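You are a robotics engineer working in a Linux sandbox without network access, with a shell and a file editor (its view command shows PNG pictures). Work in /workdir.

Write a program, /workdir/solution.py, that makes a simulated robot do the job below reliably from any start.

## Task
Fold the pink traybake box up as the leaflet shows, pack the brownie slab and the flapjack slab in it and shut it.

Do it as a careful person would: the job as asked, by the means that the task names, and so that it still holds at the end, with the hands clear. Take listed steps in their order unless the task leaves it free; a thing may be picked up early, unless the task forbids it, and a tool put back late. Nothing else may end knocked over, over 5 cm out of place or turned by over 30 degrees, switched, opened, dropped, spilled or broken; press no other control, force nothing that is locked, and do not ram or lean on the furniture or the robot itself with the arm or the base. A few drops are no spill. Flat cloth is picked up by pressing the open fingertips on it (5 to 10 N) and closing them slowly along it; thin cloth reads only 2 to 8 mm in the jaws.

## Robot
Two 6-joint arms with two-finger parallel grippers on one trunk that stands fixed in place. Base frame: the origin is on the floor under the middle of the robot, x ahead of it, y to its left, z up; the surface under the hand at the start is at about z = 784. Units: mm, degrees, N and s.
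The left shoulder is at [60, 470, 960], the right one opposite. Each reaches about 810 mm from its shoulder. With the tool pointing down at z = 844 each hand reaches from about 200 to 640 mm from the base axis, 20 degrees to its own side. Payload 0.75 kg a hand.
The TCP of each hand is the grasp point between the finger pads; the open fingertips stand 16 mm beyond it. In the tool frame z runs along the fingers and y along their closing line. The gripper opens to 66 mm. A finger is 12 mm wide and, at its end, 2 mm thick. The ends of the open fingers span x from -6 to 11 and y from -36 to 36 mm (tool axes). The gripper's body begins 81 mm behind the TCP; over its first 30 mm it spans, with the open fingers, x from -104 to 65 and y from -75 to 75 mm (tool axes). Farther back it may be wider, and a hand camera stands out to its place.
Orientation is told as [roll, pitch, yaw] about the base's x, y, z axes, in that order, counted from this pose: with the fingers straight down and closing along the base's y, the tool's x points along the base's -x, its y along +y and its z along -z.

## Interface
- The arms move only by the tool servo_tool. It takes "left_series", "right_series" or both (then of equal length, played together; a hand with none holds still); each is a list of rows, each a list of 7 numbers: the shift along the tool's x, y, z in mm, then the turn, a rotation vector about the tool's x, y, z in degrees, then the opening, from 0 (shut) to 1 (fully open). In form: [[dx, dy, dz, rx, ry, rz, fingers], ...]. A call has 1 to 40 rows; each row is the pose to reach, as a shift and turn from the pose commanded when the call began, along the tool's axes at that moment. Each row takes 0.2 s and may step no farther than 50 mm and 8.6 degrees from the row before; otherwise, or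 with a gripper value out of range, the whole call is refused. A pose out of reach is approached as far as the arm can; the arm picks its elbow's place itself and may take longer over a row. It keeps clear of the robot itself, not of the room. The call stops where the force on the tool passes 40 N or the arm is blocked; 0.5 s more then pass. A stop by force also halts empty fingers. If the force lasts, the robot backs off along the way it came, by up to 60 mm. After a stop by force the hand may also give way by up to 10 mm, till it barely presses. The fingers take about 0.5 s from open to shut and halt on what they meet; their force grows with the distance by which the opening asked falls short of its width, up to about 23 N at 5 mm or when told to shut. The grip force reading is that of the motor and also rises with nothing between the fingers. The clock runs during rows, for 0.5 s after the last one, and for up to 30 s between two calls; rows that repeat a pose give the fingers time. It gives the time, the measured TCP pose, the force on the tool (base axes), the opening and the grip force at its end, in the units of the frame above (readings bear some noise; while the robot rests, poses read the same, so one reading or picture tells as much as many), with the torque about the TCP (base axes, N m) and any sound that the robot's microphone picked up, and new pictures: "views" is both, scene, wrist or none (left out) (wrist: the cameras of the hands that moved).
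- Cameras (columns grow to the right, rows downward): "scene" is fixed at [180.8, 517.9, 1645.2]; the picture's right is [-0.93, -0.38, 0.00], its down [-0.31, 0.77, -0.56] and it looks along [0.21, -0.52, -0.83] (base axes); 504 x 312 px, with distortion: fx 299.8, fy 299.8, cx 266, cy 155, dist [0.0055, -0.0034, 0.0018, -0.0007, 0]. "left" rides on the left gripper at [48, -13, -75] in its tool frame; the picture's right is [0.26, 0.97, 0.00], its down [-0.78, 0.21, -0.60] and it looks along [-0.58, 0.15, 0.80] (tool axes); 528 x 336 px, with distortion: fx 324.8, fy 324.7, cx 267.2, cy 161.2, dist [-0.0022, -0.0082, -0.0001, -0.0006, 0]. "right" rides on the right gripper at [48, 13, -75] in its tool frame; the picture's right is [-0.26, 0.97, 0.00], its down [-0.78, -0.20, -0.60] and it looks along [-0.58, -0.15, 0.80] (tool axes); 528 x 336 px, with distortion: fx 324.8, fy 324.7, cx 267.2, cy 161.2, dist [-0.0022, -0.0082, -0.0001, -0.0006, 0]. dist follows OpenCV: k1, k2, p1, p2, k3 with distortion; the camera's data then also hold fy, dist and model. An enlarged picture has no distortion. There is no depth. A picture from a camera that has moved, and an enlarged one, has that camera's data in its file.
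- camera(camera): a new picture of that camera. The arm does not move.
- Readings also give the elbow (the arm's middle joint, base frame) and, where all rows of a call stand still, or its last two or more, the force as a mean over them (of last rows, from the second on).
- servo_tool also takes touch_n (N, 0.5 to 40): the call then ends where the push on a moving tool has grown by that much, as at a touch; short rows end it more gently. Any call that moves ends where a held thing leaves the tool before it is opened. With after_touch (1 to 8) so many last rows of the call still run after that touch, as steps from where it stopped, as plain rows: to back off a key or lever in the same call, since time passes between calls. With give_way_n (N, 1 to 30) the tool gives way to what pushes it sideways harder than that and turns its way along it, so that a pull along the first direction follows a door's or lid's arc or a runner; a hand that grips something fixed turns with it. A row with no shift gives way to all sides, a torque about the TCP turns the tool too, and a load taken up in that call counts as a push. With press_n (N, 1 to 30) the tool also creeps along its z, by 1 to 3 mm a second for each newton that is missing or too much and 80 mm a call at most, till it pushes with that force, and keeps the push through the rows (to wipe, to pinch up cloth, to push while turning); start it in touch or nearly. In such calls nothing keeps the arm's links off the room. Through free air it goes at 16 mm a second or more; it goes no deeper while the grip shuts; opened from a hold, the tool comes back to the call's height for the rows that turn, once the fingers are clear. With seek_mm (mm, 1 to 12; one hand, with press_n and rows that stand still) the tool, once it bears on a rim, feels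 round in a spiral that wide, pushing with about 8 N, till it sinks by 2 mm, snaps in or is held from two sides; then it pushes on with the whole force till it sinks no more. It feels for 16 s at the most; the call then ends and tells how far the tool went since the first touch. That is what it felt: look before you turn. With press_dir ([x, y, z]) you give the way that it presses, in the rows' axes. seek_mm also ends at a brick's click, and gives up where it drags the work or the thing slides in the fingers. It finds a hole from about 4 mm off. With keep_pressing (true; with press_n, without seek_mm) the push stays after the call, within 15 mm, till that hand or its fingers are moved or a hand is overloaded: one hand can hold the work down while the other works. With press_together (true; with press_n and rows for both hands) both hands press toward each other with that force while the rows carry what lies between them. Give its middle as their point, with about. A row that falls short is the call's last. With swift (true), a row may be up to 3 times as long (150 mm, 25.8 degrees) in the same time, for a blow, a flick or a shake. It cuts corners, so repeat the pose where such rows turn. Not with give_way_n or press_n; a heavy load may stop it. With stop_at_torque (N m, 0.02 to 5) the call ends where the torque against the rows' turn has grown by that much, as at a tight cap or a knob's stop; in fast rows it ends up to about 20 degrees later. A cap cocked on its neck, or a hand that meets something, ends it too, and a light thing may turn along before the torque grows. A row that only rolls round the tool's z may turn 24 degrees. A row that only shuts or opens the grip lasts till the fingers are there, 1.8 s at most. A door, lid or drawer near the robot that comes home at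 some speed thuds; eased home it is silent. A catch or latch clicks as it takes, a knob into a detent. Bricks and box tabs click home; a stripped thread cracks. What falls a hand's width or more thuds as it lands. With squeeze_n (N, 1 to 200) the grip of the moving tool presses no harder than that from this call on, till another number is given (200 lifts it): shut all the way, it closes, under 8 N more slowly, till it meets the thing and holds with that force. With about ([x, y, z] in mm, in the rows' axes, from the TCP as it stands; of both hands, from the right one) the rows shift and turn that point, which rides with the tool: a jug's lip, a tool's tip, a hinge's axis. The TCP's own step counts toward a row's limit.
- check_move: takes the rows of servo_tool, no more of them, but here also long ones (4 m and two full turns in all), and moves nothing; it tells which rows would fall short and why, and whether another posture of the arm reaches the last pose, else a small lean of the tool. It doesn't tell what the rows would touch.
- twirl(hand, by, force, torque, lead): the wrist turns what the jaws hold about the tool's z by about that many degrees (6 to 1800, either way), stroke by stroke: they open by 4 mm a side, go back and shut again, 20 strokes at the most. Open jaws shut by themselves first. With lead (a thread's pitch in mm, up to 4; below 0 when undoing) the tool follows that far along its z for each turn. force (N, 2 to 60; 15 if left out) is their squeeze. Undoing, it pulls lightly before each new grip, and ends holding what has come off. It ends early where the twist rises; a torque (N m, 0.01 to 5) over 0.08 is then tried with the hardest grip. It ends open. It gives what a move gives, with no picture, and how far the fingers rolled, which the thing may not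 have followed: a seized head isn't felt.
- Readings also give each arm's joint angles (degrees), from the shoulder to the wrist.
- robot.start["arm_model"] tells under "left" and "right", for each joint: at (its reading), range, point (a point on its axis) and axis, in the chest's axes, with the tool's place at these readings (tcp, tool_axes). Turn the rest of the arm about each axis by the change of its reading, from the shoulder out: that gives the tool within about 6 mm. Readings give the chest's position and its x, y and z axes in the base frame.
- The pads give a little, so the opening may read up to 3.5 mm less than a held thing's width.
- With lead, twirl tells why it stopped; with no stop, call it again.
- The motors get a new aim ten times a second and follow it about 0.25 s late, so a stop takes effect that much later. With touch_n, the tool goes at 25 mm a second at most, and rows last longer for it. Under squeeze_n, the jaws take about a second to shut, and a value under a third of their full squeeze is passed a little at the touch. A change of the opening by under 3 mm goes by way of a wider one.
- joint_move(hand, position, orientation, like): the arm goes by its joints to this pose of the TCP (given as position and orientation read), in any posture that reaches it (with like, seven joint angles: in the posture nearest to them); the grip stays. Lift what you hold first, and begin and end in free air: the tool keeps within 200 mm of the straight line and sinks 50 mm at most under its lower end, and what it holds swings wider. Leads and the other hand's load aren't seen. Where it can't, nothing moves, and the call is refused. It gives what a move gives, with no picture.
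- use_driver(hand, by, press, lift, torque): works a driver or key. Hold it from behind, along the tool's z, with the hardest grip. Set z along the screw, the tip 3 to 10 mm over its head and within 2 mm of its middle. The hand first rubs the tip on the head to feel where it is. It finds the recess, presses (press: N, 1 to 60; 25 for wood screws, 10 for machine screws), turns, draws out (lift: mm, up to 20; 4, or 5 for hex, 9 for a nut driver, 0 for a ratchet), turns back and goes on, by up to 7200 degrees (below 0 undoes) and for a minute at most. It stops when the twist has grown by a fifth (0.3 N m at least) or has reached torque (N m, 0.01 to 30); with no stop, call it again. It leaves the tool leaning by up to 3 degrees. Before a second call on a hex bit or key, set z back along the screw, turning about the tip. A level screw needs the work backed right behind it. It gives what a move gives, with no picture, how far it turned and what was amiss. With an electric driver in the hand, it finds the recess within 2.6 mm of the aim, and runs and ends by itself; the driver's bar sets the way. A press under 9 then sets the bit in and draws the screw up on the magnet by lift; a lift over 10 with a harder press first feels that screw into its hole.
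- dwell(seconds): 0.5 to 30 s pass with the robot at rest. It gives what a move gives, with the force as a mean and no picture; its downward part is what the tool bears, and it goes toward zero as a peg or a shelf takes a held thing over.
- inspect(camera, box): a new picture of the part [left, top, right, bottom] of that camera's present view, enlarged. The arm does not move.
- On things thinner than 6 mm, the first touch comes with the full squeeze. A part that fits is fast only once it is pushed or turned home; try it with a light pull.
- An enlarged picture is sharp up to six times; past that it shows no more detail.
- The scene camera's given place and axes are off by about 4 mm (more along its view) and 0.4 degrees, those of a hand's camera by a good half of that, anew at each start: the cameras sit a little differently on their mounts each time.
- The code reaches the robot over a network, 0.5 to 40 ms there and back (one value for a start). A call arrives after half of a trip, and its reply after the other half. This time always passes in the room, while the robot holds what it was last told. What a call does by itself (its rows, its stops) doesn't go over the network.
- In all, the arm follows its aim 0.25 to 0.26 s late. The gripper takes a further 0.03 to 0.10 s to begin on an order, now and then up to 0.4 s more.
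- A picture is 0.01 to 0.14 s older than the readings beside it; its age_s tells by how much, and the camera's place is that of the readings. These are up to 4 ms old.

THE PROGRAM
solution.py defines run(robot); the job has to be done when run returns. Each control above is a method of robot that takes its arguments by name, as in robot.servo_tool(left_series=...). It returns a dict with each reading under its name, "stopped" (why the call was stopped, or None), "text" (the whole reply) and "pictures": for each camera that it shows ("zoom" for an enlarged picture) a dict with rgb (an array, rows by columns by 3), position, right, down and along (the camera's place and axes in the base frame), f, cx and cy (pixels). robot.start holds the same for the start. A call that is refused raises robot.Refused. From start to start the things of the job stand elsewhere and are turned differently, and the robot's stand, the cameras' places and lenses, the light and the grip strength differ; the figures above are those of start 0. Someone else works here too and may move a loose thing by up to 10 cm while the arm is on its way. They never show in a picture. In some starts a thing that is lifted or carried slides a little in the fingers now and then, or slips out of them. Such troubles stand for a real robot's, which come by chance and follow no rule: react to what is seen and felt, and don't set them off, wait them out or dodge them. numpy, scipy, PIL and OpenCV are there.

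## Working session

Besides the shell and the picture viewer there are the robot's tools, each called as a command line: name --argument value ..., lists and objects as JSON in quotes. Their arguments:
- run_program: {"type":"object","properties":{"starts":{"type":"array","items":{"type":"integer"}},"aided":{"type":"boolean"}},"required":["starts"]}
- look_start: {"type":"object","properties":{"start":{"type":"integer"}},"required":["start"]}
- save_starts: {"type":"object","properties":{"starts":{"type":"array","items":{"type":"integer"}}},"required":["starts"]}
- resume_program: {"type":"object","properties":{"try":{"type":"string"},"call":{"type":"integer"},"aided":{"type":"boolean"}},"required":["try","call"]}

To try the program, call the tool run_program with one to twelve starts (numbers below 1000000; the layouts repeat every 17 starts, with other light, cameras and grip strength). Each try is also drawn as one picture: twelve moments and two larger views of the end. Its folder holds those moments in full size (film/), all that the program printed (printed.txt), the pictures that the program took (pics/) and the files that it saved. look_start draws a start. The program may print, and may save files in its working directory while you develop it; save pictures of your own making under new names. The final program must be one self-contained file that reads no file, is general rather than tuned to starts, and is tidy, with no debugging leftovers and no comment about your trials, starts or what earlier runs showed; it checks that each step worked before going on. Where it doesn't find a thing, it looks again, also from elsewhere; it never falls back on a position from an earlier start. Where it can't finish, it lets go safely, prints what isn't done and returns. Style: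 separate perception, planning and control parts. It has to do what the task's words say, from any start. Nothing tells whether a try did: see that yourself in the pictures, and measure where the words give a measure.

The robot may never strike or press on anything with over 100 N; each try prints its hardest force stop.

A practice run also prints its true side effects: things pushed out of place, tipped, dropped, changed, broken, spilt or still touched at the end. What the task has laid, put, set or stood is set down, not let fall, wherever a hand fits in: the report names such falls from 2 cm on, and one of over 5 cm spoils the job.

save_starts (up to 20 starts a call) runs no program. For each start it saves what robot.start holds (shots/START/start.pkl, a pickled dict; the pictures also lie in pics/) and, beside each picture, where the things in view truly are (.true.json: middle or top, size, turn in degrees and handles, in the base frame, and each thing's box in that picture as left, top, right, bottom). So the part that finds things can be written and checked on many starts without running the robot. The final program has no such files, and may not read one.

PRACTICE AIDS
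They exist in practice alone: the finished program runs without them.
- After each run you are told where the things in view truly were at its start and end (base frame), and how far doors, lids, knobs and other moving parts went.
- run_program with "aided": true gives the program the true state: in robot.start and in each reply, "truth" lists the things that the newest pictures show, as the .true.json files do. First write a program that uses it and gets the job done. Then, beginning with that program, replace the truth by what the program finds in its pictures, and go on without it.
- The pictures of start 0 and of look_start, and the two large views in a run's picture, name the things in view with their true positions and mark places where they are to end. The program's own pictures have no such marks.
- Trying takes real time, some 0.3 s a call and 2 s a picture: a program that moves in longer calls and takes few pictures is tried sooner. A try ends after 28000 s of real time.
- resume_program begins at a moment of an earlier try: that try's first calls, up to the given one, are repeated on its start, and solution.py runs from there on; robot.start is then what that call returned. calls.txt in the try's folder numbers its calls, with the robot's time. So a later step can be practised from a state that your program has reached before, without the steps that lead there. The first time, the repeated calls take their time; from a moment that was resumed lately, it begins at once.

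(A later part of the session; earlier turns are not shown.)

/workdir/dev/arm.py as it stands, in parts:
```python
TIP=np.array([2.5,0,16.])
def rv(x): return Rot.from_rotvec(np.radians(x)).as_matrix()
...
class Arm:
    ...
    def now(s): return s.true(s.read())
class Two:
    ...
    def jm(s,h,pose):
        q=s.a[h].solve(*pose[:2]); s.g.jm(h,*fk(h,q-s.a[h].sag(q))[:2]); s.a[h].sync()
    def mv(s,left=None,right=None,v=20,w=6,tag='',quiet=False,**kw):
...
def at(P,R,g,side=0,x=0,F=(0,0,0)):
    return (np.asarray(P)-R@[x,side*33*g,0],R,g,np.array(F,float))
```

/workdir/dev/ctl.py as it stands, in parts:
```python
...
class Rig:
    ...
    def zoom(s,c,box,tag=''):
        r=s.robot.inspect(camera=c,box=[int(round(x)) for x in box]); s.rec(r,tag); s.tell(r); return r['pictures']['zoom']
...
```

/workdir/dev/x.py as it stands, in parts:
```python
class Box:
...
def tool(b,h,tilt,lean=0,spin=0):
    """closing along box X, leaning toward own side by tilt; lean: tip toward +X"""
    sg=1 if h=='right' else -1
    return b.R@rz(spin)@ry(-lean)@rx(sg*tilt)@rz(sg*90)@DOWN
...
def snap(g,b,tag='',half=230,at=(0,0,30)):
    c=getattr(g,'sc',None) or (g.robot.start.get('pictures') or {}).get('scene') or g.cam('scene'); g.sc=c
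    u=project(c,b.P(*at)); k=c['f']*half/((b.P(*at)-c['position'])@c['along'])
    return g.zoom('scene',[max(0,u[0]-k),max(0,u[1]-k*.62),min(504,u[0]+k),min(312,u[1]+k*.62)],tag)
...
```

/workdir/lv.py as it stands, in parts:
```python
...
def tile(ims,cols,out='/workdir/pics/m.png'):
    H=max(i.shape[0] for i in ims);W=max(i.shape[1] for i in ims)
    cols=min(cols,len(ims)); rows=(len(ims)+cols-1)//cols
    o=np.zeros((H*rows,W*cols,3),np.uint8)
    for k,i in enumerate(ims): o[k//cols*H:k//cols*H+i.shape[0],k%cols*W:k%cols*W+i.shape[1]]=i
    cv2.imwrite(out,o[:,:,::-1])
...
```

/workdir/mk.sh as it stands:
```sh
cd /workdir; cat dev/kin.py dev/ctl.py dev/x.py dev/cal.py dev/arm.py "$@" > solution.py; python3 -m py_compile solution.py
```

```bash
cd /workdir && cat dev/kin.py dev/ctl.py dev/x.py dev/arm.py dev/e4.py
```

```text
import numpy as np, cv2, pickle
from scipy.spatial.transform import Rotation as Rot
np.set_printoptions(precision=1,suppress=True,linewidth=200)
DOWN=np.diag([-1.,1.,-1.])
SHOULDER={'left':np.array([60.,470,960]),'right':np.array([60.,-470,960])}
def rx(a): return Rot.from_euler('x',a,degrees=True).as_matrix()
def ry(a): return Rot.from_euler('y',a,degrees=True).as_matrix()
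def rz(a): return Rot.from_euler('z',a,degrees=True).as_matrix()
def from_rpy(o): return Rot.from_euler('xyz',o,degrees=True).as_matrix()@DOWN
def to_rpy(R): return Rot.from_matrix(R@DOWN).as_euler('xyz',degrees=True)
def unit(v): v=np.asarray(v,float); return v/np.linalg.norm(v)
def fk(hand,q):
    if len(q)==7: q=[q[0],q[1],q[3],q[4],q[5],q[6]]
    s=-1 if hand=='left' else 1
    R=rz(s*q[0])@ry(q[1]); e=SHOULDER[hand]+R@[59.55,0,300]
    R=R@ry(q[2]); w=e+R@[0,0,300]
    R=R@rz(s*q[3])@ry(q[4])@rz(s*q[5])
    return w+R@[0,0,199.7],R,e,w
def ik(hand,p,R):
    s=-1 if hand=='left' else 1
    w=np.asarray(p)-199.7*R[:,2]-SHOULDER[hand]
    a=np.degrees(np.arctan2(w[1],w[0])); r=np.hypot(w[0],w[1]); d=np.hypot(r,w[2])
    L=np.hypot(59.55,300); off=np.degrees(np.arctan2(59.55,300))
    c=(d*d-L*L-300**2)/(2*L*300)
    if c>1: return None
    b=np.arccos(c)
    q1=np.degrees(np.arctan2(r,w[2])-np.arctan2(300*np.sin(b),L+300*np.cos(b)))-off
    q2=np.degrees(b)+off
    M=(rz(a)@ry(q1+q2)).T@R
    q4=np.degrees(np.arccos(np.clip(M[2,2],-1,1))); q3=np.degrees(np.arctan2(M[1,2],M[0,2])); q5=np.degrees(np.arctan2(M[2,1],-M[2,0]))
    return np.array([s*a,q1,q2,s*q3,q4,s*q5])
LIM=np.array([[-175,175],[-104,70],[2,178],[-175,175],[-105,126],[-175,175.]])
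def ok(hand,p,R):
    q=ik(hand,p,R)
    return q is not None and np.all(q>LIM[:,0]) and np.all(q<LIM[:,1])
def chain(hand,q):
    s=-1 if hand=='left' else 1
    S=SHOULDER[hand]; R0=rz(s*q[0]); R1=R0@ry(q[1]); e=S+R1@[59.55,0,300]; R2=R1@ry(q[2]); w=e+R2@[0,0,300]
    R3=R2@rz(s*q[3]); R4=R3@ry(q[4]); R=R4@rz(s*q[5])
    return np.array([S,S,e,w,w,w]),np.array([[0,0,s],R0[:,1],R0[:,1],s*R2[:,2],R3[:,1],s*R[:,2]]),R
def q6(r,h): return np.delete(np.array(r[h+'_joint angles']),2)
def gravreg(h,q):
    P,A,R=chain(h,q); dn=np.array([0,0,-1.])
    V=np.array([(P[2]-P[1])/300,(P[3]-P[2])/300,R[:,2],R[:,0]])
    G=A@np.cross(V,dn).T; G[2:,0]=0; G[3:,1]=0
    return G
def jac(h,q,p):
    P,A,R=chain(h,q); return np.vstack([np.cross(A,(p-P)/1000).T,A.T])
LOG=[]
class Abort(Exception): pass
def frame(z,y):
    z=unit(z); y=np.asarray(y,float); y=unit(y-z*(y@z)); return np.column_stack([np.cross(y,z),y,z])
class Rig:
    def __init__(s,robot,state=None):
        s.robot=robot; s.r=robot.start
        s.cmd={h:[s.pos(h),s.rot(h),min(1,s.r[h+'_grip_width']/66)] for h in ('left','right')}
        if state: s.cmd={h:[np.array(v[0]),np.array(v[1]),v[2]] for h,v in state.items()}
        s.n=0
    def pos(s,h): return np.array(s.r[h+'_position'])
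    def rot(s,h): return from_rpy(s.r[h+'_orientation'])
    def rec(s,r,tag):
        s.n+=1
        LOG.append({'tag':tag,'n':s.n,'r':{k:v for k,v in r.items() if k not in('text',)},'read':{k:v for k,v in s.r.items() if k not in('text','pictures','truth')},'cmd':{h:[np.array(v[0]),np.array(v[1]),v[2]] for h,v in s.cmd.items()}})
    def save(s): pickle.dump(LOG,open('log.pkl','wb'))
    def show(s,hs,tag=''):
        for h in hs:
            print(s.n,tag,h[0],'t%.1f'%s.r['clock'],'p',s.pos(h),'err',s.pos(h)-s.cmd[h][0],np.degrees(Rot.from_matrix(s.rot(h)@s.cmd[h][1].T).as_rotvec()),'F',s.r[h+'_force'],'w',s.r[h+'_grip_width'],s.r['stopped'] or '', s.r.get('sound',''))
    def jm(s,h,p,R):
        s.r=s.robot.joint_move(hand=h,position=[float(x) for x in p],orientation=[float(x) for x in to_rpy(R)],like=[float(x) for x in np.insert(ik(h,p,R),2,0)])
        assert np.abs(q6(s.r,h)-ik(h,p,R)).max()<10,(q6(s.r,h),ik(h,p,R))
        s.cmd[h][0]=np.array(p,float); s.cmd[h][1]=R
        s.rec(s.r,'jm'); s.show([h],'jm')
    def go(s,left=None,right=None,v=30,w=8,tag='',**kw):
        """each hand: list of (p,R,g) key poses (None keeps); same count for both hands"""
        ways={h:x for h,x in (('left',left),('right',right)) if x}
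        K=len(next(iter(ways.values()))); cur={h:list(s.cmd[h]) for h in ways}; rows={h:[] for h in ways}
        for k in range(K):
            nxt={h:[np.array(a,float) if a is not None else c for a,c in zip(ways[h][k],cur[h])] for h in ways}
            rv={h:Rot.from_matrix(cur[h][1].T@nxt[h][1]).as_rotvec() for h in ways}
            n=max(1,*[int(np.ceil(max(np.linalg.norm(nxt[h][0]-cur[h][0])/v,np.degrees(np.linalg.norm(rv[h]))/w))) for h in ways])
            for i in range(1,n+1):
                for h in ways:
                    t=i/n; rows[h].append([cur[h][0]+t*(nxt[h][0]-cur[h][0]),cur[h][1]@Rot.from_rotvec(rv[h]*t).as_matrix(),float(cur[h][2]+t*(nxt[h][2]-cur[h][2]))])
            cur=nxt
        N=len(next(iter(rows.values())))
        for a in range(0,N,40):
            args={}
            for h in ways:
                p0,R0,_=s.cmd[h]
                args[h+'_series']=[[*map(float,R0.T@(p-p0)),*map(float,np.degrees(Rot.from_matrix(R0.T@R).as_rotvec())),float(np.clip(g,0,1))] for p,R,g in rows[h][a:a+40]]
            k2=dict(kw)
            if a+40<N: k2.pop('views',None)
            s.r=s.robot.servo_tool(**args,**k2)
            for h in ways: s.cmd[h]=list(rows[h][min(N,a+40)-1])
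            if 'out of reach' in s.r['text'] or (s.r['stopped'] and 'touch_n' not in kw):
                s.rec(s.r,tag); s.cam('scene','abort'); raise Abort(tag+' '+' '.join(l for l in s.r['text'].split('\n') if 'reach' in l or 'stopped' in l))
            if s.r['stopped']:
                s.show(ways,tag)
                for h in ways: s.cmd[h][0]=s.pos(h); s.cmd[h][1]=s.rot(h)
                s.rec(s.r,tag)
                return s.r
            s.rec(s.r,tag)
        s.show(ways,tag)
        return s.r
    def cam(s,c,tag=''):
        r=s.robot.camera(camera=c); s.rec(r,tag); s.tell(r); return r['pictures'][c]
    def zoom(s,c,box,tag=''):
        r=s.robot.inspect(camera=c,box=[int(round(x)) for x in box]); s.rec(r,tag); s.tell(r); return r['pictures']['zoom']
    def tell(s,r):
        if r.get('truth'):
            s.truth={t['name'].replace('pink traybake box ','').replace('pink traybake ',''):t for t in r['truth']}
            b=s.truth.get('box')
            print('   ',s.n,'truth',b and (b['centre'],b['yaw'],b['tilt']),' '.join(sorted(''.join(w[0] for w in n.split()).upper()+'=%d'%t['now'] for n,t in s.truth.items() if 'now' in t and abs(t['now'])>0.5)))
def project(cam,P):
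    d=np.asarray(P,float)-cam['position']; z=d@cam['along']
    return np.stack([cam['cx']+cam['f']*(d@cam['right'])/z,cam['cy']+cam['f']*(d@cam['down'])/z],-1)
def run(robot):
    g=Rig(robot,globals().get('STATE'))
    import sys,traceback
    so=sys.stdout; sys.stdout=open('out.txt','w')
    try: main(g)
    except Abort as e: print('ABORT',e)
    except Exception: traceback.print_exc(file=sys.stdout); print('exception',file=so)
    finally: g.save(); sys.stdout.close(); sys.stdout=so
class Box:
    def __init__(s,c,yaw): s.c=np.array([c[0],c[1],784.]); s.R=rz(yaw); s.yaw=yaw
    def P(s,*p): return s.c+s.R@np.array(p,float)
def tool(b,h,tilt,lean=0,spin=0):
    """closing along box X, leaning toward own side by tilt; lean: tip toward +X"""
    sg=1 if h=='right' else -1
    return b.R@rz(spin)@ry(-lean)@rx(sg*tilt)@rz(sg*90)@DOWN
def tip(P,R,g,side=0,x=2.5):
    """pose with the fingertip (side=+-1 in tool y, 0 middle) at P"""
    return (np.asarray(P)-R@[x,side*33*g,16],R,g)
def truebox(g):
    t={t['name']:t for t in g.robot.start['truth']}['pink traybake box']; return Box(t['centre'],t['yaw'])
def nowbox(g):
    t=g.truth['box']; return Box(t['centre'],t['yaw'])
def snap(g,b,tag='',half=230,at=(0,0,30)):
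    c=getattr(g,'sc',None) or (g.robot.start.get('pictures') or {}).get('scene') or g.cam('scene'); g.sc=c
    u=project(c,b.P(*at)); k=c['f']*half/((b.P(*at)-c['position'])@c['along'])
    return g.zoom('scene',[max(0,u[0]-k),max(0,u[1]-k*.62),min(504,u[0]+k),min(312,u[1]+k*.62)],tag)
def goq(g,h,q,grip=None,**kw):
    q0=ik(h,*g.cmd[h][:2]); n=int(np.ceil(np.abs(q-q0).max()/3))+1
    return g.go(**{h:[(*fk(h,q0+(q-q0)*t)[:2],grip) for t in np.linspace(0,1,n+1)[1:]]},v=45,**kw)
def spat(b,az,tilt,cam):
    """spatula pointing along azimuth az (deg from box +X); camera to the left (+1) or right (-1) of that way. Lower finger is side=-cam"""
    return b.R@rz(az)@ry(-tilt)@rz(-90*cam)@DOWN
TIP=np.array([2.5,0,16.])
def rv(x): return Rot.from_rotvec(np.radians(x)).as_matrix()
def logr(R): return np.degrees(Rot.from_matrix(R).as_rotvec())
class Arm:
    FR=np.array([.11,.83,.42,.19,.2,.24])
    def __init__(s,g,h,cal):
        s.g=g; s.h=h; s.v={k:np.array(x) for k,x in cal.items()}; s.sync()
    def read(s):
        r=s.g.r; q=q6(r,s.h); q2=ik(s.h,s.g.pos(s.h),s.g.rot(s.h))
        return (q+q2)/2 if q2 is not None and np.abs(q2-q).max()<.5 else q
    def sag(s,q):
        G=gravreg(s.h,q); return np.sum(G*[[0,0,0,0],[1,.45,.15,0],[0,.5,.05,0],[0,0,.48,-.07],[0,0,.35,-.04],[0,0,0,-.15]],1)
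    def sync(s):
        s.q=s.read(); s.bias=np.zeros(6); s.dirn=np.clip((ik(s.h,*s.g.cmd[s.h][:2])+s.sag(s.q)-s.q)/s.FR,-1,1); s.pose=(*s.true(s.q),s.g.cmd[s.h][2],np.zeros(3))
    def true(s,q):
        v=s.v;h=s.h; G=gravreg(h,q); tau=G@[1,.5,.15,0]; tau[3:5]=G[3:5,2]
        q=q+v['off']; q[1:5]+=v['flex']*tau[1:5]
        p,R,e,w=fk(h,q); p=p+v['ln'][0]*unit(e-SHOULDER[h])+v['ln'][1]*unit(w-e)+R@TIP
        B=rv([*v['br'],0]); return SHOULDER[h]+B@(p-SHOULDER[h])+v['bt'],B@R
    def solve(s,p,R):
        pc,Rc=p-R@TIP,R; pc=pc-15*unit(pc-SHOULDER[s.h])
        for i in range(6):
            q=ik(s.h,pc,Rc); assert q is not None,('reach',s.h,p)
            pt,Rt=s.true(q); pc=pc+p-pt; Rc=R@Rt.T@Rc
        return q
    C=np.array([.75,.216,.252,.73,1.,5.])
    def row(s,p,R,g,F=np.zeros(3)):
        q=s.solve(p,R); q=q+s.C*(jac(s.h,q,p)[:3].T@F); s.dirn=np.clip(s.dirn+(q-s.q)/.05,-1,1); s.q=q; s.pose=(p,R,g,F)
        return (*fk(s.h,q-s.sag(q)+s.FR*s.dirn+s.bias)[:2],g)
    def now(s): return s.true(s.read())
class Two:
    def __init__(s,g,start,b):
        s.g=g; s.b=b; s.a={h:Arm(g,h,CAL[start][h]) for h in ('left','right')}; g.show=lambda *a:None
    def jm(s,h,pose):
        q=s.a[h].solve(*pose[:2]); s.g.jm(h,*fk(h,q-s.a[h].sag(q))[:2]); s.a[h].sync()
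    def mv(s,left=None,right=None,v=20,w=6,tag='',quiet=False,**kw):
        ways={h:x for h,x in (('left',left),('right',right)) if x}; rows={h:[] for h in ways}
        for k in range(len(next(iter(ways.values())))):
            cur={h:s.a[h].pose for h in ways}; nxt={h:[c if a is None else a for a,c in zip((*ways[h][k],np.zeros(3)),cur[h])] for h in ways}
            r={h:logr(cur[h][1].T@nxt[h][1]) for h in ways}
            n=max(1,*[int(np.ceil(max(np.linalg.norm(nxt[h][0]-cur[h][0])/v,np.linalg.norm(r[h])/w))) for h in ways])
            for t in np.arange(1,n+1)/n:
                for h in ways: rows[h].append(s.a[h].row(cur[h][0]+t*(nxt[h][0]-cur[h][0]),cur[h][1]@rv(r[h]*t),cur[h][2]+t*(nxt[h][2]-cur[h][2]),cur[h][3]+t*(nxt[h][3]-cur[h][3])))
        r=s.g.go(**rows,v=49,w=8.5,tag=tag,**kw)
        for h in ways:
            p,R=s.a[h].now(); extra=[l for l in r['text'].split('\n') if not l.startswith(('left_','right_','chest','clock','left joints','right joints'))]
            if not quiet or r['stopped'] or extra: print(s.g.n,tag,h[0],s.b.R.T@(p-s.b.c),'err',s.b.R.T@(p-s.a[h].pose[0]),'F',np.round(r[h+'_force']).astype(int),'w%d'%r[h+'_grip_width'],r['stopped'] or '',*extra)
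        if not quiet: s.g.tell(r)
        return r
    def settle(s,*hs):
        for h in hs:
            a=s.a[h]; e=a.q-a.read(); a.bias+=e; a.q=a.q-e
        s.mv(**{h:[(None,None,None)] for h in hs},tag='settle',quiet=True)
def at(P,R,g,side=0,x=0,F=(0,0,0)):
    return (np.asarray(P)-R@[x,side*33*g,0],R,g,np.array(F,float))
def main(g):
    b=Box([455,19.1],-4.43); t=Two(g,28,b)
    RL=tool(b,'left',35); RR=spat(b,0,25,-1)
    t.jm('left',at(b.P(0,250,150),RL,1)); t.jm('right',at(b.P(-150,-60,120),RR,1))
    t.mv(left=[at(b.P(35,10,40),RL,1,0,5)],quiet=1)
    t.mv(left=[at(b.P(35,10,3),RL,1,0,5),at(b.P(35,10,3),RL,1,0,5,F=(0,0,-18))],v=8)
    g.cam('scene')
    for az,tl in ((0,12),(10,45),(0,25)):
        bb=nowbox(g); R=spat(b,az,tl,-1)
        P=lambda d,z,f=0,R=R:at(bb.P(-140.7+d,-10,z),R,1,1,F=b.R@[f,0,0])
        print('--',az,tl)
        t.mv(right=[P(-5,40)],quiet=1); t.mv(right=[P(-5,8)],v=8,quiet=1)
        t.mv(right=[P(-4,0)],v=4,tag='down')
        t.mv(right=[P(0,1,2),P(0,1,4),P(0,1,6)],v=4,tag='in'); g.cam('right','%d %d'%(az,tl))
        t.mv(right=[P(0,6,6)],v=2,tag='up')
        t.mv(right=[P(1,12,5)],v=2,tag='up'); g.cam('right','%d %d'%(az,tl))
        if g.truth['left side']['now']>5: break
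        t.mv(right=[P(0,20),P(-12,50)],v=10,tag='out')
    else: return
    for x,z in ((120,20),(150,15),(105,35),(135,20),(83,42),(125,25),(65,42),(115,35),(50,38),(100,42)):
        t.mv(right=[P(140.7-x,z,0,spat(b,0,30,-1))],v=6,tag='%d,%d'%(x,z))
    g.r=g.robot.dwell(seconds=20); g.tell(g.r)
    snap(g,b)
```

View /workdir/start0/pics/000_scene.png

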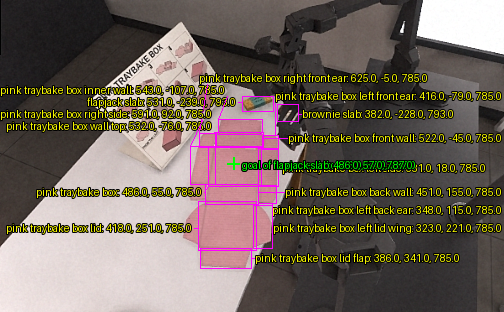

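```bash
cd /workdir && ls -la pics runs; cat lv.py dev/vis.py dev/off.py dev/e3.py; cat /tmp/t2.py
```

```text
pics:
total 6264
drwxr-xr-x 2 agent agent    4096 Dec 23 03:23 .
drwxr-xr-x 8 agent agent    4096 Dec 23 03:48 ..
-rw-r--r-- 1 agent agent 2142772 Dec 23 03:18 all0.png
-rw-r--r-- 1 agent agent 2023622 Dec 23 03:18 all1.png
-rw-r--r-- 1 agent agent  821736 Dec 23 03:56 m.png
-rw-r--r-- 1 agent agent 1406129 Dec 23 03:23 m1.png

runs:
total 64
drwxr-xr-x 16 agent agent 4096 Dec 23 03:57 .
drwxr-xr-x  8 agent agent 4096 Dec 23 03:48 ..
drwxr-xr-x  4 agent agent 4096 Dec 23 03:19 002_start13
drwxr-xr-x  4 agent agent 4096 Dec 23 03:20 003_start13
drwxr-xr-x  4 agent agent 4096 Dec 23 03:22 004_start11
drwxr-xr-x  4 agent agent 4096 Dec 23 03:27 005_start10
drwxr-xr-x  4 agent agent 4096 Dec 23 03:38 006_start10
drwxr-xr-x  4 agent agent 4096 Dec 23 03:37 006_start15
drwxr-xr-x  4 agent agent 4096 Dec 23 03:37 006_start28
drwxr-xr-x  4 agent agent 4096 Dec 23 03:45 007_start10
drwxr-xr-x  4 agent agent 4096 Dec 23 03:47 008_start10
drwxr-xr-x  4 agent agent 4096 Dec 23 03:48 009_start10
drwxr-xr-x  4 agent agent 4096 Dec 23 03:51 010_start10
drwxr-xr-x  4 agent agent 4096 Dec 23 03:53 011_start28
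drwxr-xr-x  4 agent agent 4096 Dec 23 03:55 012_start28
drwxr-xr-x  4 agent agent 4096 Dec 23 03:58 013_start28
"""lv.py RUN [from to] [-cN] [-sS] [-k cam] : montage of logged pictures -> pics/m.png"""
import sys,glob,pickle,cv2,numpy as np
def load(run):
    d=sorted(glob.glob('/workdir/runs/*'))[-1] if run=='last' else glob.glob('/workdir/runs/%03d_start%s'%(int(str(run).split('_')[0]),(str(run).split('_')+['*'])[1]))[0]
    f=glob.glob(d+'/**/log.pkl',recursive=True)[0]
    return pickle.load(open(f,'rb'))
def tile(ims,cols,out='/workdir/pics/m.png'):
    H=max(i.shape[0] for i in ims);W=max(i.shape[1] for i in ims)
    cols=min(cols,len(ims)); rows=(len(ims)+cols-1)//cols
    o=np.zeros((H*rows,W*cols,3),np.uint8)
    for k,i in enumerate(ims): o[k//cols*H:k//cols*H+i.shape[0],k%cols*W:k%cols*W+i.shape[1]]=i
    cv2.imwrite(out,o[:,:,::-1])
if __name__=='__main__':
    o={x[1]:x[2:] for x in sys.argv[1:] if x.startswith('-')}; a=[x for x in sys.argv[1:] if not x.startswith('-')]
    L=load(a[0]); lo,hi=(int(a[1]),int(a[2])) if len(a)>2 else (0,1e9)
    ims=[]
    for e in L:
        for c,p in (e['r'].get('pictures') or {}).items():
            if lo<=e['n']<=hi and ('k' not in o or c in o['k'].split(',')) and ('t' not in o or any(t in e['tag'] for t in o['t'].split(','))):
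                im=p['rgb']
                if 'r' in o and p['position'][2]<1300: im=im[::-1,::-1]
                im=(255*(im/255.)**float(o.get('g',0.8))).astype('uint8')
                s=float(o.get('s',1))
                im=cv2.resize(im,None,fx=s,fy=s,interpolation=cv2.INTER_AREA if s<1 else cv2.INTER_CUBIC)
                cv2.putText(im,'%d %s %s'%(e['n'],c,e['tag']),(3,14),0,0.5,(255,255,0),1); ims.append(im)
    print(len(ims)); tile(ims,int(o.get('c',3)),'/workdir/pics/%s.png'%o.get('o','m'))
from scipy.optimize import least_squares
from scipy import ndimage
CARD=2.8
HALF=[(60.5,328.3),(72.2,278.7),(77.7,278.7),(77.7,270.7),(128.3,251),(128.3,197.8),(117.3,174.7),(104.7,157.6),(91.5,146.7),(77.7,141.9),(77.7,135.6),(81.4,135.6),None,
      (84.5,132.3),(129,132.3),(138.8,112.3),(138.8,73.4),(140.7,73.4),(140.7,-73.4),(138.8,-73.4),(138.8,-112.3),(129,-132.3),(84.5,-132.3),None,
      (83.1,-135.6),(78.7,-135.6),(78.7,-142.5),(75.6,-198.1),(62,-198.1),(60,-201.1),(29,-201.1),(27,-198.1)]
def outline(step=4.):
    ring=HALF+[None if p is None else (-p[0],p[1]) for p in HALF[::-1]]+HALF[:1]
    for s in (1,-1):
        x0,x1=sorted((s*26.5,s*63.3)); ring+=[None,(x0,-66.7),(x0,-71.5),(x1,-71.5),(x1,-66.7),(x0,-66.7)]
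    P=[];N=[];T=[]
    for a,b in zip(ring,ring[1:]):
        if a is None or b is None: continue
        a=np.array(a);b=np.array(b);l=np.linalg.norm(b-a)
        if l<8: continue
        t=(b-a)/l
        for s in np.linspace(2.5,l-2.5,max(2,int(l/step))): P.append([*(a+t*s),CARD]);N.append([-t[1],t[0],0]);T.append([*t,0])
    return np.array(P),np.array(N),np.array(T)
class Cam:
    def __init__(s,pic):
        s.rgb=pic['rgb']; s.p=np.array(pic['position'],float)
        u,_,vt=np.linalg.svd(np.column_stack([pic['right'],pic['down'],pic['along']])); s.R=u@vt
        s.f=np.array([pic['f'],pic.get('fy',pic['f'])]); s.c=np.array([pic['cx'],pic['cy']]); s.k=np.array(pic.get('dist',np.zeros(5)))
        s.H,s.W=s.rgb.shape[:2]
    def proj(s,P,p=None,R=None):
        d=(np.asarray(P)-(s.p if p is None else p))@(s.R if R is None else R); z=np.maximum(d[...,2],1.)
        x=np.clip(d[...,0]/z,-1.6,1.6);y=np.clip(d[...,1]/z,-1.6,1.6);r=x*x+y*y;k=s.k;m=1+r*(k[0]+r*(k[1]+r*k[4]))
        return np.stack([x*m+2*k[2]*x*y+k[3]*(r+2*x*x),y*m+k[2]*(r+2*y*y)+2*k[3]*x*y],-1)*s.f+s.c
    def inside(s,u,m=2): return (u[...,0]>m)&(u[...,0]<s.W-1-m)&(u[...,1]>m)&(u[...,1]<s.H-1-m)
def sample(im,u): return ndimage.map_coordinates(im,[u[...,1],u[...,0]],order=1,mode='nearest')
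def features(c):
    im=cv2.GaussianBlur(c.rgb.astype('float32'),(0,0),0.8); S=im.sum(2)+1
    a=(im[...,0]-im[...,1])/S; bl=(im[...,2]-im[...,1])/S
    pk=(a>0.06)&(bl>-0.04)&(S>150)
    lum=np.median(S[pk]) if pk.sum()>200 else 450
    wh=(S>lum)&(a<0.05)
    k=np.median(im[...,0][wh]/im[...,1][wh]) if wh.sum()>200 else 1.03
    red=im[...,0]-k*im[...,1]; red/=np.median(red[pk]) if pk.sum()>200 else 50
    dark=cv2.morphologyEx((S<0.6*lum).astype('uint8'),cv2.MORPH_OPEN,np.ones((7,7)))
    c.pink=red*(bl>-0.07); c.dark=cv2.dilate(dark,np.ones((7,7))).astype('float32')
def match(c,P,N,T,W):
    u=c.proj(P); t=c.proj(P+T)-u; t/=np.linalg.norm(t,axis=1,keepdims=True)+1e-9
    n=np.column_stack([-t[:,1],t[:,0]]); n*=np.sign(np.sum(n*(c.proj(P+N)-u),1))[:,None]
    ds=np.arange(-W-2,W+2.01,0.5); U=u[:,None]+ds[None,:,None]*n[:,None]
    f=sample(c.pink,U); bad=(sample(c.dark,U)>0)|~c.inside(U,3)
    gr=(f[:,:-6]+f[:,1:-5]-f[:,5:-1]-f[:,6:])/2; d=ds[3:-3]
    i=np.argmax((gr*~bad[:,3:-3]*(1-0.3*(d/W)**2))[:,1:-1],1)+1; r=np.arange(len(u))
    g0,g1,g2=gr[r,i-1],gr[r,i],gr[r,i+1]
    good=(g1>0.35)&(g1>=g0)&(g1>=g2)&~bad[r,i+3]&((P-c.p)@c.R[:,2]>20)
    off=d[i]+0.25*(g0-g2)/np.minimum(g0-2*g1+g2,-1e-6)
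    return good,u+off[:,None]*n,n,c.inside(u,3)&(sample(c.dark,u)==0)
def fit_cam(c,P,N,T,pivot,Ws=(30,20,12,6,3,3)):
    p0,R0=c.p.copy(),c.R.copy(); x=np.zeros(6)
    def pose(x): r=Rot.from_rotvec(np.radians(x[3:])).as_matrix(); return pivot+r@(p0-pivot)+x[:3],r@R0
    for W in Ws:
        good,v,n,vis=match(c,P,N,T,W)
        def res(x): return np.r_[np.sum((c.proj(P[good],*pose(x))-v[good])*n[good],1),x[:3]/10,x[3:]/4]
        o=least_squares(res,x,loss='cauchy',f_scale=W/5); x=o.x; c.p,c.R=pose(x)
    r=o.fun[:-6]
    return dict(x=x,n=int((np.abs(r)<1).sum()),vis=int(vis.sum()),rms=np.sqrt(np.mean(np.minimum(r*r,4))),info=o.jac.T@o.jac,P=P[good],v=v[good],nn=n[good])
import sys; sys.path.insert(0,'/workdir')
for _f in ('kin','ctl','x','vis'): exec(open('/workdir/dev/%s.py'%_f).read())
from lv import tile,load
import json,glob
def truth_of(s):
    T={}
    for c in ['scene','left','right']:
        for t in json.load(open(f'/workdir/shots/{s}/pics/000_{c}.true.json'))['things']: T[t['name']]=t
    return T
def exact_box(T):
    G={'box':(0,0),'left front ear':(-111,-102.7),'right front ear':(111,-102.7),'left back ear':(-111,102.6),'right back ear':(111,102.6),'inner wall':(0,-171.8),'wall top':(0,-139.1),'front wall':(0,-106.2),'left side':(-111.1,0),'right side':(111.1,0),'left lid wing':(-99.4,210.7),'right lid wing':(99.4,210.7),'back wall':(0,106.2),'lid':(0,207.3),'lid flap':(0,303.5)}
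    T={n.replace('pink traybake box ','').replace('pink traybake ',''):t for n,t in T.items()}
    a=np.array([complex(*G[n]) for n in G if n in T]); b=np.array([complex(*T[n]['centre'][:2]) for n in G if n in T])
    r=np.sum((b-b.mean())*np.conj(a-a.mean())); r/=abs(r); c=b.mean()-r*a.mean()
    return Box([c.real,c.imag],np.degrees(np.angle(r)))
def main(g):
    b=truebox(g); rng=np.random.default_rng(int(g.robot.start['pictures']['scene']['rgb'].sum())%1000)
    g.show=lambda *a:None; g.tell=lambda *a:None
    park={'left':[330,560,1050],'right':[330,-560,1050]}
    for h in park: g.jm(h,park[h],DOWN)
    g.cam('scene'); snap(g,b,'blank',330,(0,60,0))
    for h in park:
        n=0
        while n<26:
            p=np.array([rng.uniform(220,520),rng.uniform(-250,330),784+rng.uniform(90,220)])
            R=Rot.from_rotvec(np.radians([*rng.uniform(-50,50,2),0])).as_matrix()@rz(rng.uniform(-180,180))@DOWN
            if not ok(h,p,R): continue
            q=ik(h,p,R)
            if abs(q[3])>90 or q[4]<20 or q[4]>115 or abs(q[5])>165 or q[2]<35: continue
            c=p+R@[48,0,-75]; d=R@[-.58,.15 if h=='left' else -.15,.8]
            if d[2]>-.5: continue
            hit=b.R.T@(c+d*(784-c[2])/d[2]-b.c)
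            if abs(hit[0])>70 or not -120<hit[1]<240: continue
            q0=ik(h,*g.cmd[h][:2]); path=np.array([fk(h,q0+(q-q0)*t)[0] for t in np.linspace(0,1,20)])
            if path[:,2].min()<860 or path[:,0].max()>540: continue
            goq(g,h,q,1); g.cam(h,'cal'); n+=1
        g.jm(h,park[h],DOWN)
exec(open('/workdir/dev/off.py').read())
D=pickle.load(open('/tmp/cal.pkl','rb'))
np.set_printoptions(precision=2)
def rv(x): return Rot.from_rotvec(np.radians(x)).as_matrix()
M={}
for h in ('left','right'):
    ms=[d['mount'] for k in D if k[1]==h for d in D[k]]
    M[h]=(np.mean([m[0] for m in ms],0),Rot.from_matrix([m[1] for m in ms]).mean().as_matrix())
    print(h,M[h][0],np.std([m[0] for m in ms],0),np.round(M[h][1].T,4).tolist(),np.degrees(np.std([Rot.from_matrix(m[1]@M[h][1].T).as_rotvec() for m in ms],0)))
groups=dict(off=6,mt=3,mr=3,bt=3,br=2,flex=4,dirn=6,gs=4,ln=2)
def model(h,d,v):
    q=d['q']+v['off']
    G=gravreg(h,d['q']); tau=G@[1,.5,.15,0]; tau[3:5]=G[3:5,2]
    q[1:5]+=v['flex']*tau[1:5]+v['gs']*np.tanh(tau[1:5]*10)
    q+=v['dirn']*d['sg']
    p,R,e,w=fk(h,q); p=p+v['ln'][0]*unit(e-SHOULDER[h])+v['ln'][1]*unit(w-e)
    B=rv([*v['br'],0]); p=SHOULDER[h]+B@(p-SHOULDER[h])+v['bt']; R=B@R
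    return p+R@(v['mt']+rv(v['mr'])@M[h][0]),R@rv(v['mr'])@M[h][1]
def fit(k,use,verbose=False):
    h=k[1]; ds=D[k]
    for i,d in enumerate(ds): d['sg']=np.sign(d['qc']-ds[i-1]['qc'])
    ds=[d for d in ds[1:] if d['n']>0.7*d['vis'] and d['n']>90]
    def unpack(x):
        v={g:np.zeros(n) for g,n in groups.items()};i=0
        for g in use: v[g]=x[i:i+groups[g]]; i+=groups[g]
        return v
    def errs(x):
        v=unpack(x);o=[]
        for d in ds:
            p,R=model(h,d,v); c=d['c']; t=M[h][1].T@-M[h][0]
            o.append(np.r_[c.p+c.R@t-p-R@t,np.degrees(Rot.from_matrix(c.R@R.T).as_rotvec())])
        return np.array(o)
    o=least_squares(lambda x:np.r_[(errs(x)*[1,1,1,4,4,4]).ravel(),x*.1],np.zeros(sum(groups[g] for g in use)),loss='soft_l1')
    E=errs(o.x)
    print(k,len(ds),'rms',np.sqrt((E**2).mean(0)),{g:unpack(o.x)[g].round(1).tolist() for g in use} if verbose else '')
    return E,ds
if __name__=='__main__':
  for use,vb in ((['off','mt','mr'],0),(['off','mt','mr','flex'],1),(['off','mt','mr','bt','br','flex'],1),(list(groups),1)):
    print(use)
    for k in D: fit(k,use,vb)
```

```bash
cd /workdir && ls runs/003_start13 runs/003_start13/pics runs/004_start11/pics runs/013_start28 runs/013_start28/film; cat runs/013_start28/out.txt | cut -c1-200 | head -70
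```

```text
runs/003_start13:
calls.txt
film
film.png
pics
printed.txt
solution.py

runs/003_start13/pics:
000_left.json
000_left.png
000_right.json
000_right.png
000_scene.json
000_scene.png
003_left.json
003_left.png
004_zoom.json
004_zoom.png
005_zoom.json
005_zoom.png
006_zoom.json
006_zoom.png
007_zoom.json
007_zoom.png
008_zoom.json
008_zoom.png
009_zoom.json
009_zoom.png
010_zoom.json
010_zoom.png
011_zoom.json
011_zoom.png

runs/004_start11/pics:
000_left.json
000_left.png
000_right.json
000_right.png
000_scene.json
000_scene.png
005_left.json
005_left.png
008_left.json
008_left.png
010_left.json
010_left.png
012_left.json
012_left.png
016_right.json
016_right.png
018_right.json
018_right.png
023_left.json
023_left.png
024_zoom.json
024_zoom.png
027_left.json
027_left.png
028_zoom.json
028_zoom.png
030_left.json
030_left.png
031_zoom.json
031_zoom.png
033_left.json
033_left.png
034_zoom.json
034_zoom.png
037_left.json
037_left.png
038_zoom.json
038_zoom.png
040_left.json
040_left.png
041_zoom.json
041_zoom.png

runs/013_start28:
calls.txt
film
film.png
log.pkl
out.txt
pics
printed.txt
solution.py

runs/013_start28/film:
00_0s.png
01_8s.png
02_8s.png
03_10s.png
04_15s.png
05_21s.png
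06_21s.png
07_26s.png
08_32s.png
09_37s.png
10_37s.png
11_38s.png
4  l [34.2  4.4  6.5] err [-0.8 -1.5  0.6] F [ 7 -7 20] w65 
    4 truth ([455.0, 19.0, 785.0], -4.0, 0) 
    5 truth ([455.0, 19.0, 785.0], -4.0, 0) 
-- 0 12
8 down r [-112.2  -10.9    8.2] err [0.1 0.3 1.3] F [1 1 2] w65 
    8 truth ([455.0, 19.0, 785.0], -4.0, 0) 
9 in r [-83.6 -19.1  12.4] err [24.7 -7.9  4.5] F [ 0  1 -1] w65 
    9 truth ([455.0, 19.0, 785.0], -4.0, 0) 
    10 truth ([455.0, 19.0, 785.0], -4.0, 0) 
11 up r [-83.4 -19.2  16.2] err [25.  -8.   3.3] F [ 2  1 -3] w65 
    11 truth ([455.0, 19.0, 785.0], -5.0, 0) 
12 up r [-86.6 -17.3  21.5] err [20.8 -6.2  2.7] F [ 1  3 -2] w65 
    12 truth ([455.0, 19.0, 785.0], -5.0, 0) 
    13 truth ([455.0, 19.0, 785.0], -5.0, 0) 
14 out r [-121.4  -12.1   54.7] err [-1.1 -0.8 -2.1] F [ 1  1 -3] w65 
    14 truth ([455.0, 19.0, 785.0], -5.0, 0) 
-- 10 45
17 down r [-122.5   -4.5   23.7] err [-0.7  0.1  0.3] F [-1 -1  2] w65 
    17 truth ([455.0, 19.0, 785.0], -5.0, 0) 
18 in r [-117.1   -4.2   26.1] err [0.7 0.5 1.7] F [-5 -1  1] w65 
    18 truth ([455.0, 19.0, 785.0], -5.0, 0) 
    19 truth ([455.0, 19.0, 785.0], -5.0, 0) 
20 up r [-93.3 -14.9  33.3] err [ 24.5 -10.3   3.9] F [ 1  3 -4] w65 
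    20 truth ([455.0, 19.0, 785.0], -5.0, 0) 
21 up r [-98.1 -11.7  40.5] err [18.7 -7.   5.2] F [ 3  5 -2] w65 
    21 truth ([455.0, 19.0, 785.0], -5.0, 0) 
    22 truth ([455.0, 19.0, 785.0], -5.0, 0) 
23 out r [-130.2   -4.4   73.8] err [-0.3  0.1  0.5] F [-1  0 -3] w65 
    23 truth ([455.0, 19.0, 785.0], -5.0, 0) 
-- 0 25
26 down r [-115.6   -9.2   13.6] err [-0.7 -0.5 -0.4] F [-2  0  5] w65 
    26 truth ([455.0, 19.0, 785.0], -5.0, 0) 
27 in r [-85.8 -18.   18.5] err [25.1 -9.3  3.6] F [-1 -3  0] w65 
    27 truth ([455.0, 19.0, 785.0], -5.0, 0) 
    28 truth ([455.0, 19.0, 785.0], -5.0, 0) 
29 up r [-84.8 -16.1  24.9] err [26.1 -7.4  4.9] F [ 3  6 -1] w65 
    29 truth ([455.0, 19.0, 785.0], -5.0, 0) 
30 up r [-90.3 -16.2  27.6] err [19.5 -7.5  1.6] F [ 1  1 -2] w65 
    30 truth ([455.0, 20.0, 785.0], -5.0, 0) 
    31 truth ([455.0, 20.0, 785.0], -5.0, 0) 
32 out r [-122.5   -8.    64.7] err [0.3 0.6 0.7] F [ 0  2 -4] w65 
    32 truth ([455.0, 20.0, 785.0], -5.0, 0) 
```

```bash
cd /workdir && python3 -c "
import cv2,numpy as np,glob
from lv import tile
ims=[cv2.imread(f)[:,:,::-1] for f in sorted(glob.glob('runs/003_start13/pics/0*_zoom.png'))]
print([i.shape for i in ims])
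tile([cv2.imread('runs/003_start13/pics/003_left.png')[:,:,::-1]]+ims,3,'pics/leaf.png')
ims=[cv2.imread(f)[:,:,::-1] for f in sorted(glob.glob('runs/004_start11/pics/0[2-4]*_*.png'))]
print([i.shape for i in ims])
tile(ims,3,'pics/grip.png')
"
```

```text
[(335, 528, 3), (335, 528, 3), (335, 528, 3), (335, 528, 3), (335, 528, 3), (335, 528, 3), (335, 528, 3), (335, 528, 3)]
[(336, 528, 3), (335, 528, 3), (336, 528, 3), (335, 528, 3), (336, 528, 3), (335, 528, 3), (336, 528, 3), (335, 528, 3), (336, 528, 3), (335, 528, 3), (336, 528, 3), (335, 528, 3)]
```

View /workdir/pics/leaf.png

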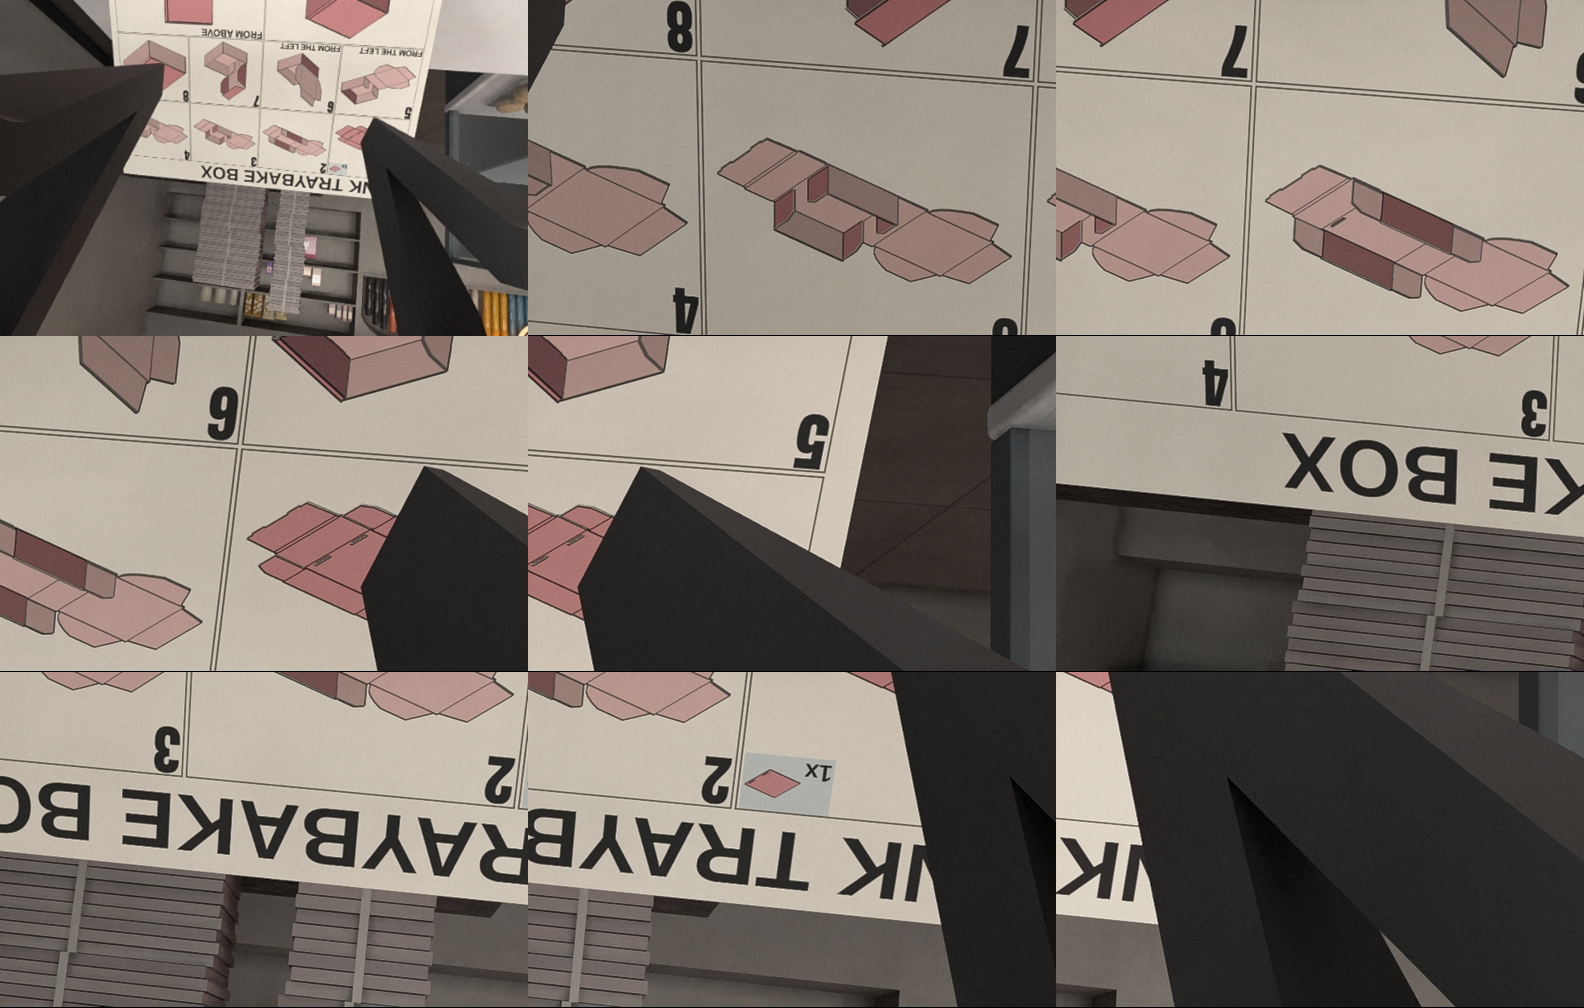

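View /workdir/pics/grip.png

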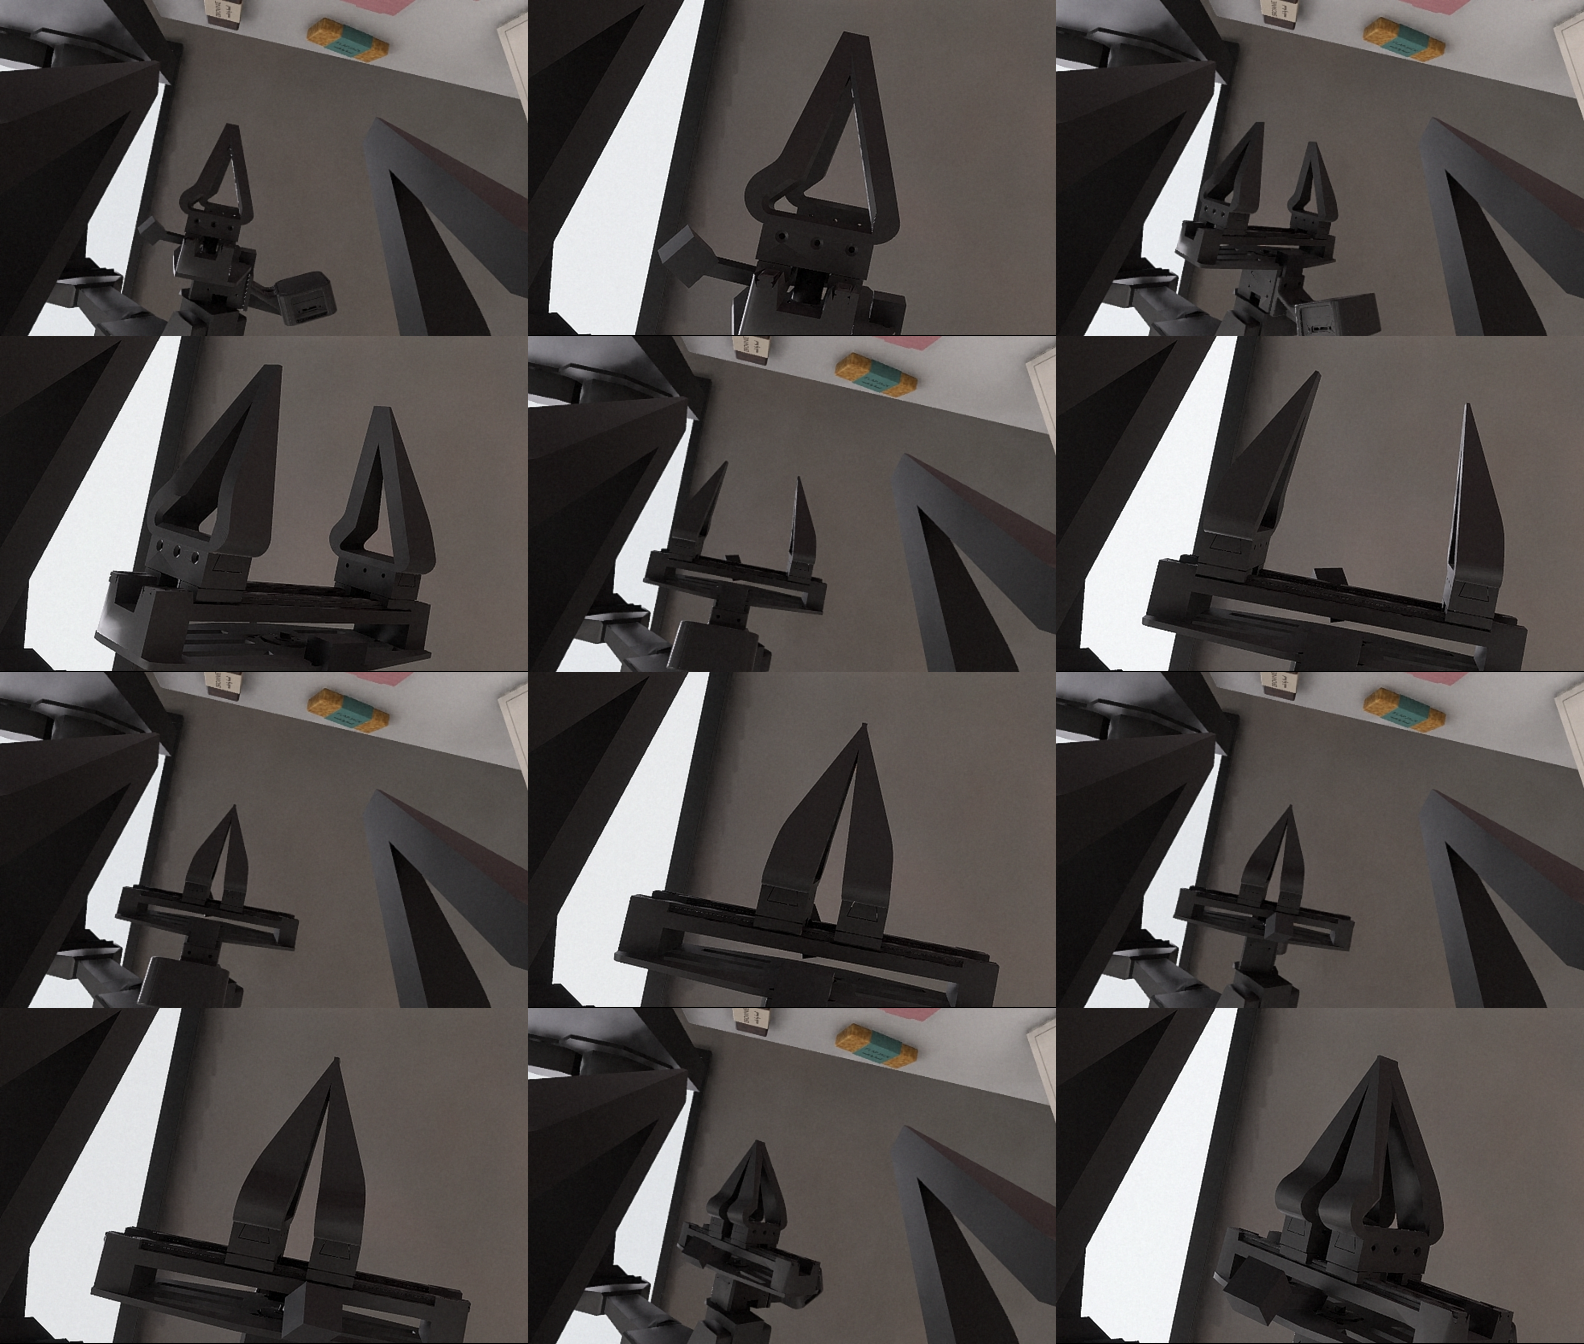

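```bash
cd /workdir && cat >> dev/arm.py <<'EOF'
MOUNT={'left':(np.array([47.7,-12.65,-74.8]),np.array([[.2559,.9667,0],[-.7758,.2052,-.5966],[-.5767,.1528,.8025]]).T),'right':(np.array([47.7,12.65,-74.8]),np.array([[-.2559,.9667,0],[-.7758,-.2052,-.5966],[-.5767,-.1528,.8025]]).T)}
def watch(t,h,P,half=50,tag=''):
    a=t.a[h]; p,R=a.now(); p=p-R@TIP; m=rv(a.v['mr']); c=p+R@(a.v['mt']+m@MOUNT[h][0]); C=R@m@MOUNT[h][1]
    d=C.T@(P-c); u=np.array([264,168])+325*d[:2]/d[2]; k=max(44,325*half/d[2])
    u=np.clip(u,[k,k*.636],[528-k,336-k*.636])
    return t.g.zoom(h,[u[0]-k,u[1]-k*.636,u[0]+k,u[1]+k*.636],tag)
EOF
sed -i "s/+'=%d'%t\['now'\]/+'=%.0f'%t['now']/" dev/ctl.py
cat > dev/e5.py <<'EOF'
def main(g):
    b=Box([455,19.1],-4.43); t=Two(g,28,b)
    t.jm('right',at(b.P(-110,-130,120),tool(b,'right',30),1))
    t.jm('left',at(b.P(-110,20,120),tool(b,'left',0),1))
    t.mv(right=[at(b.P(-110,-110,25),tool(b,'right',30),1)],quiet=1)
    def P(a,z=0,grip=1,F=0,w=66):
        R=tool(b,'left',0,-a); p,R,_,F=at(b.P(-78.5-(66-w)/2,20,2.8+z),R,w/66,1,F=(0,0,-F)); return p,R,grip,F
    print(b.R.T@P(0)[1])
    W=lambda tag:watch(t,'right',b.P(-110,20,10),55,tag)
    t.mv(left=[P(-2,30)],quiet=1); t.mv(left=[P(-2,6)],v=8); W('above')
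    t.mv(left=[P(-2,0),P(-2,0,1,6),P(-2,0,1,12)],v=3); W('down')
    t.mv(left=[P(-2,0,0,12)]*4,squeeze_n=5,tag='squeeze'); W('squeeze')
    w=g.r['left_grip_width']
    for a in (4,10,20,35):
        t.mv(left=[P(a,0,0,10,w)],w=2,tag='rot%d'%a); W('rot%d'%a)
    for a in (20,0):
        t.mv(left=[P(a,0,0,10,w)],w=2,tag='rot%d'%a); W('rot%d'%a)
    snap(g,b)
EOF
sh mk.sh dev/e5.py
```

```text
(no output)
```

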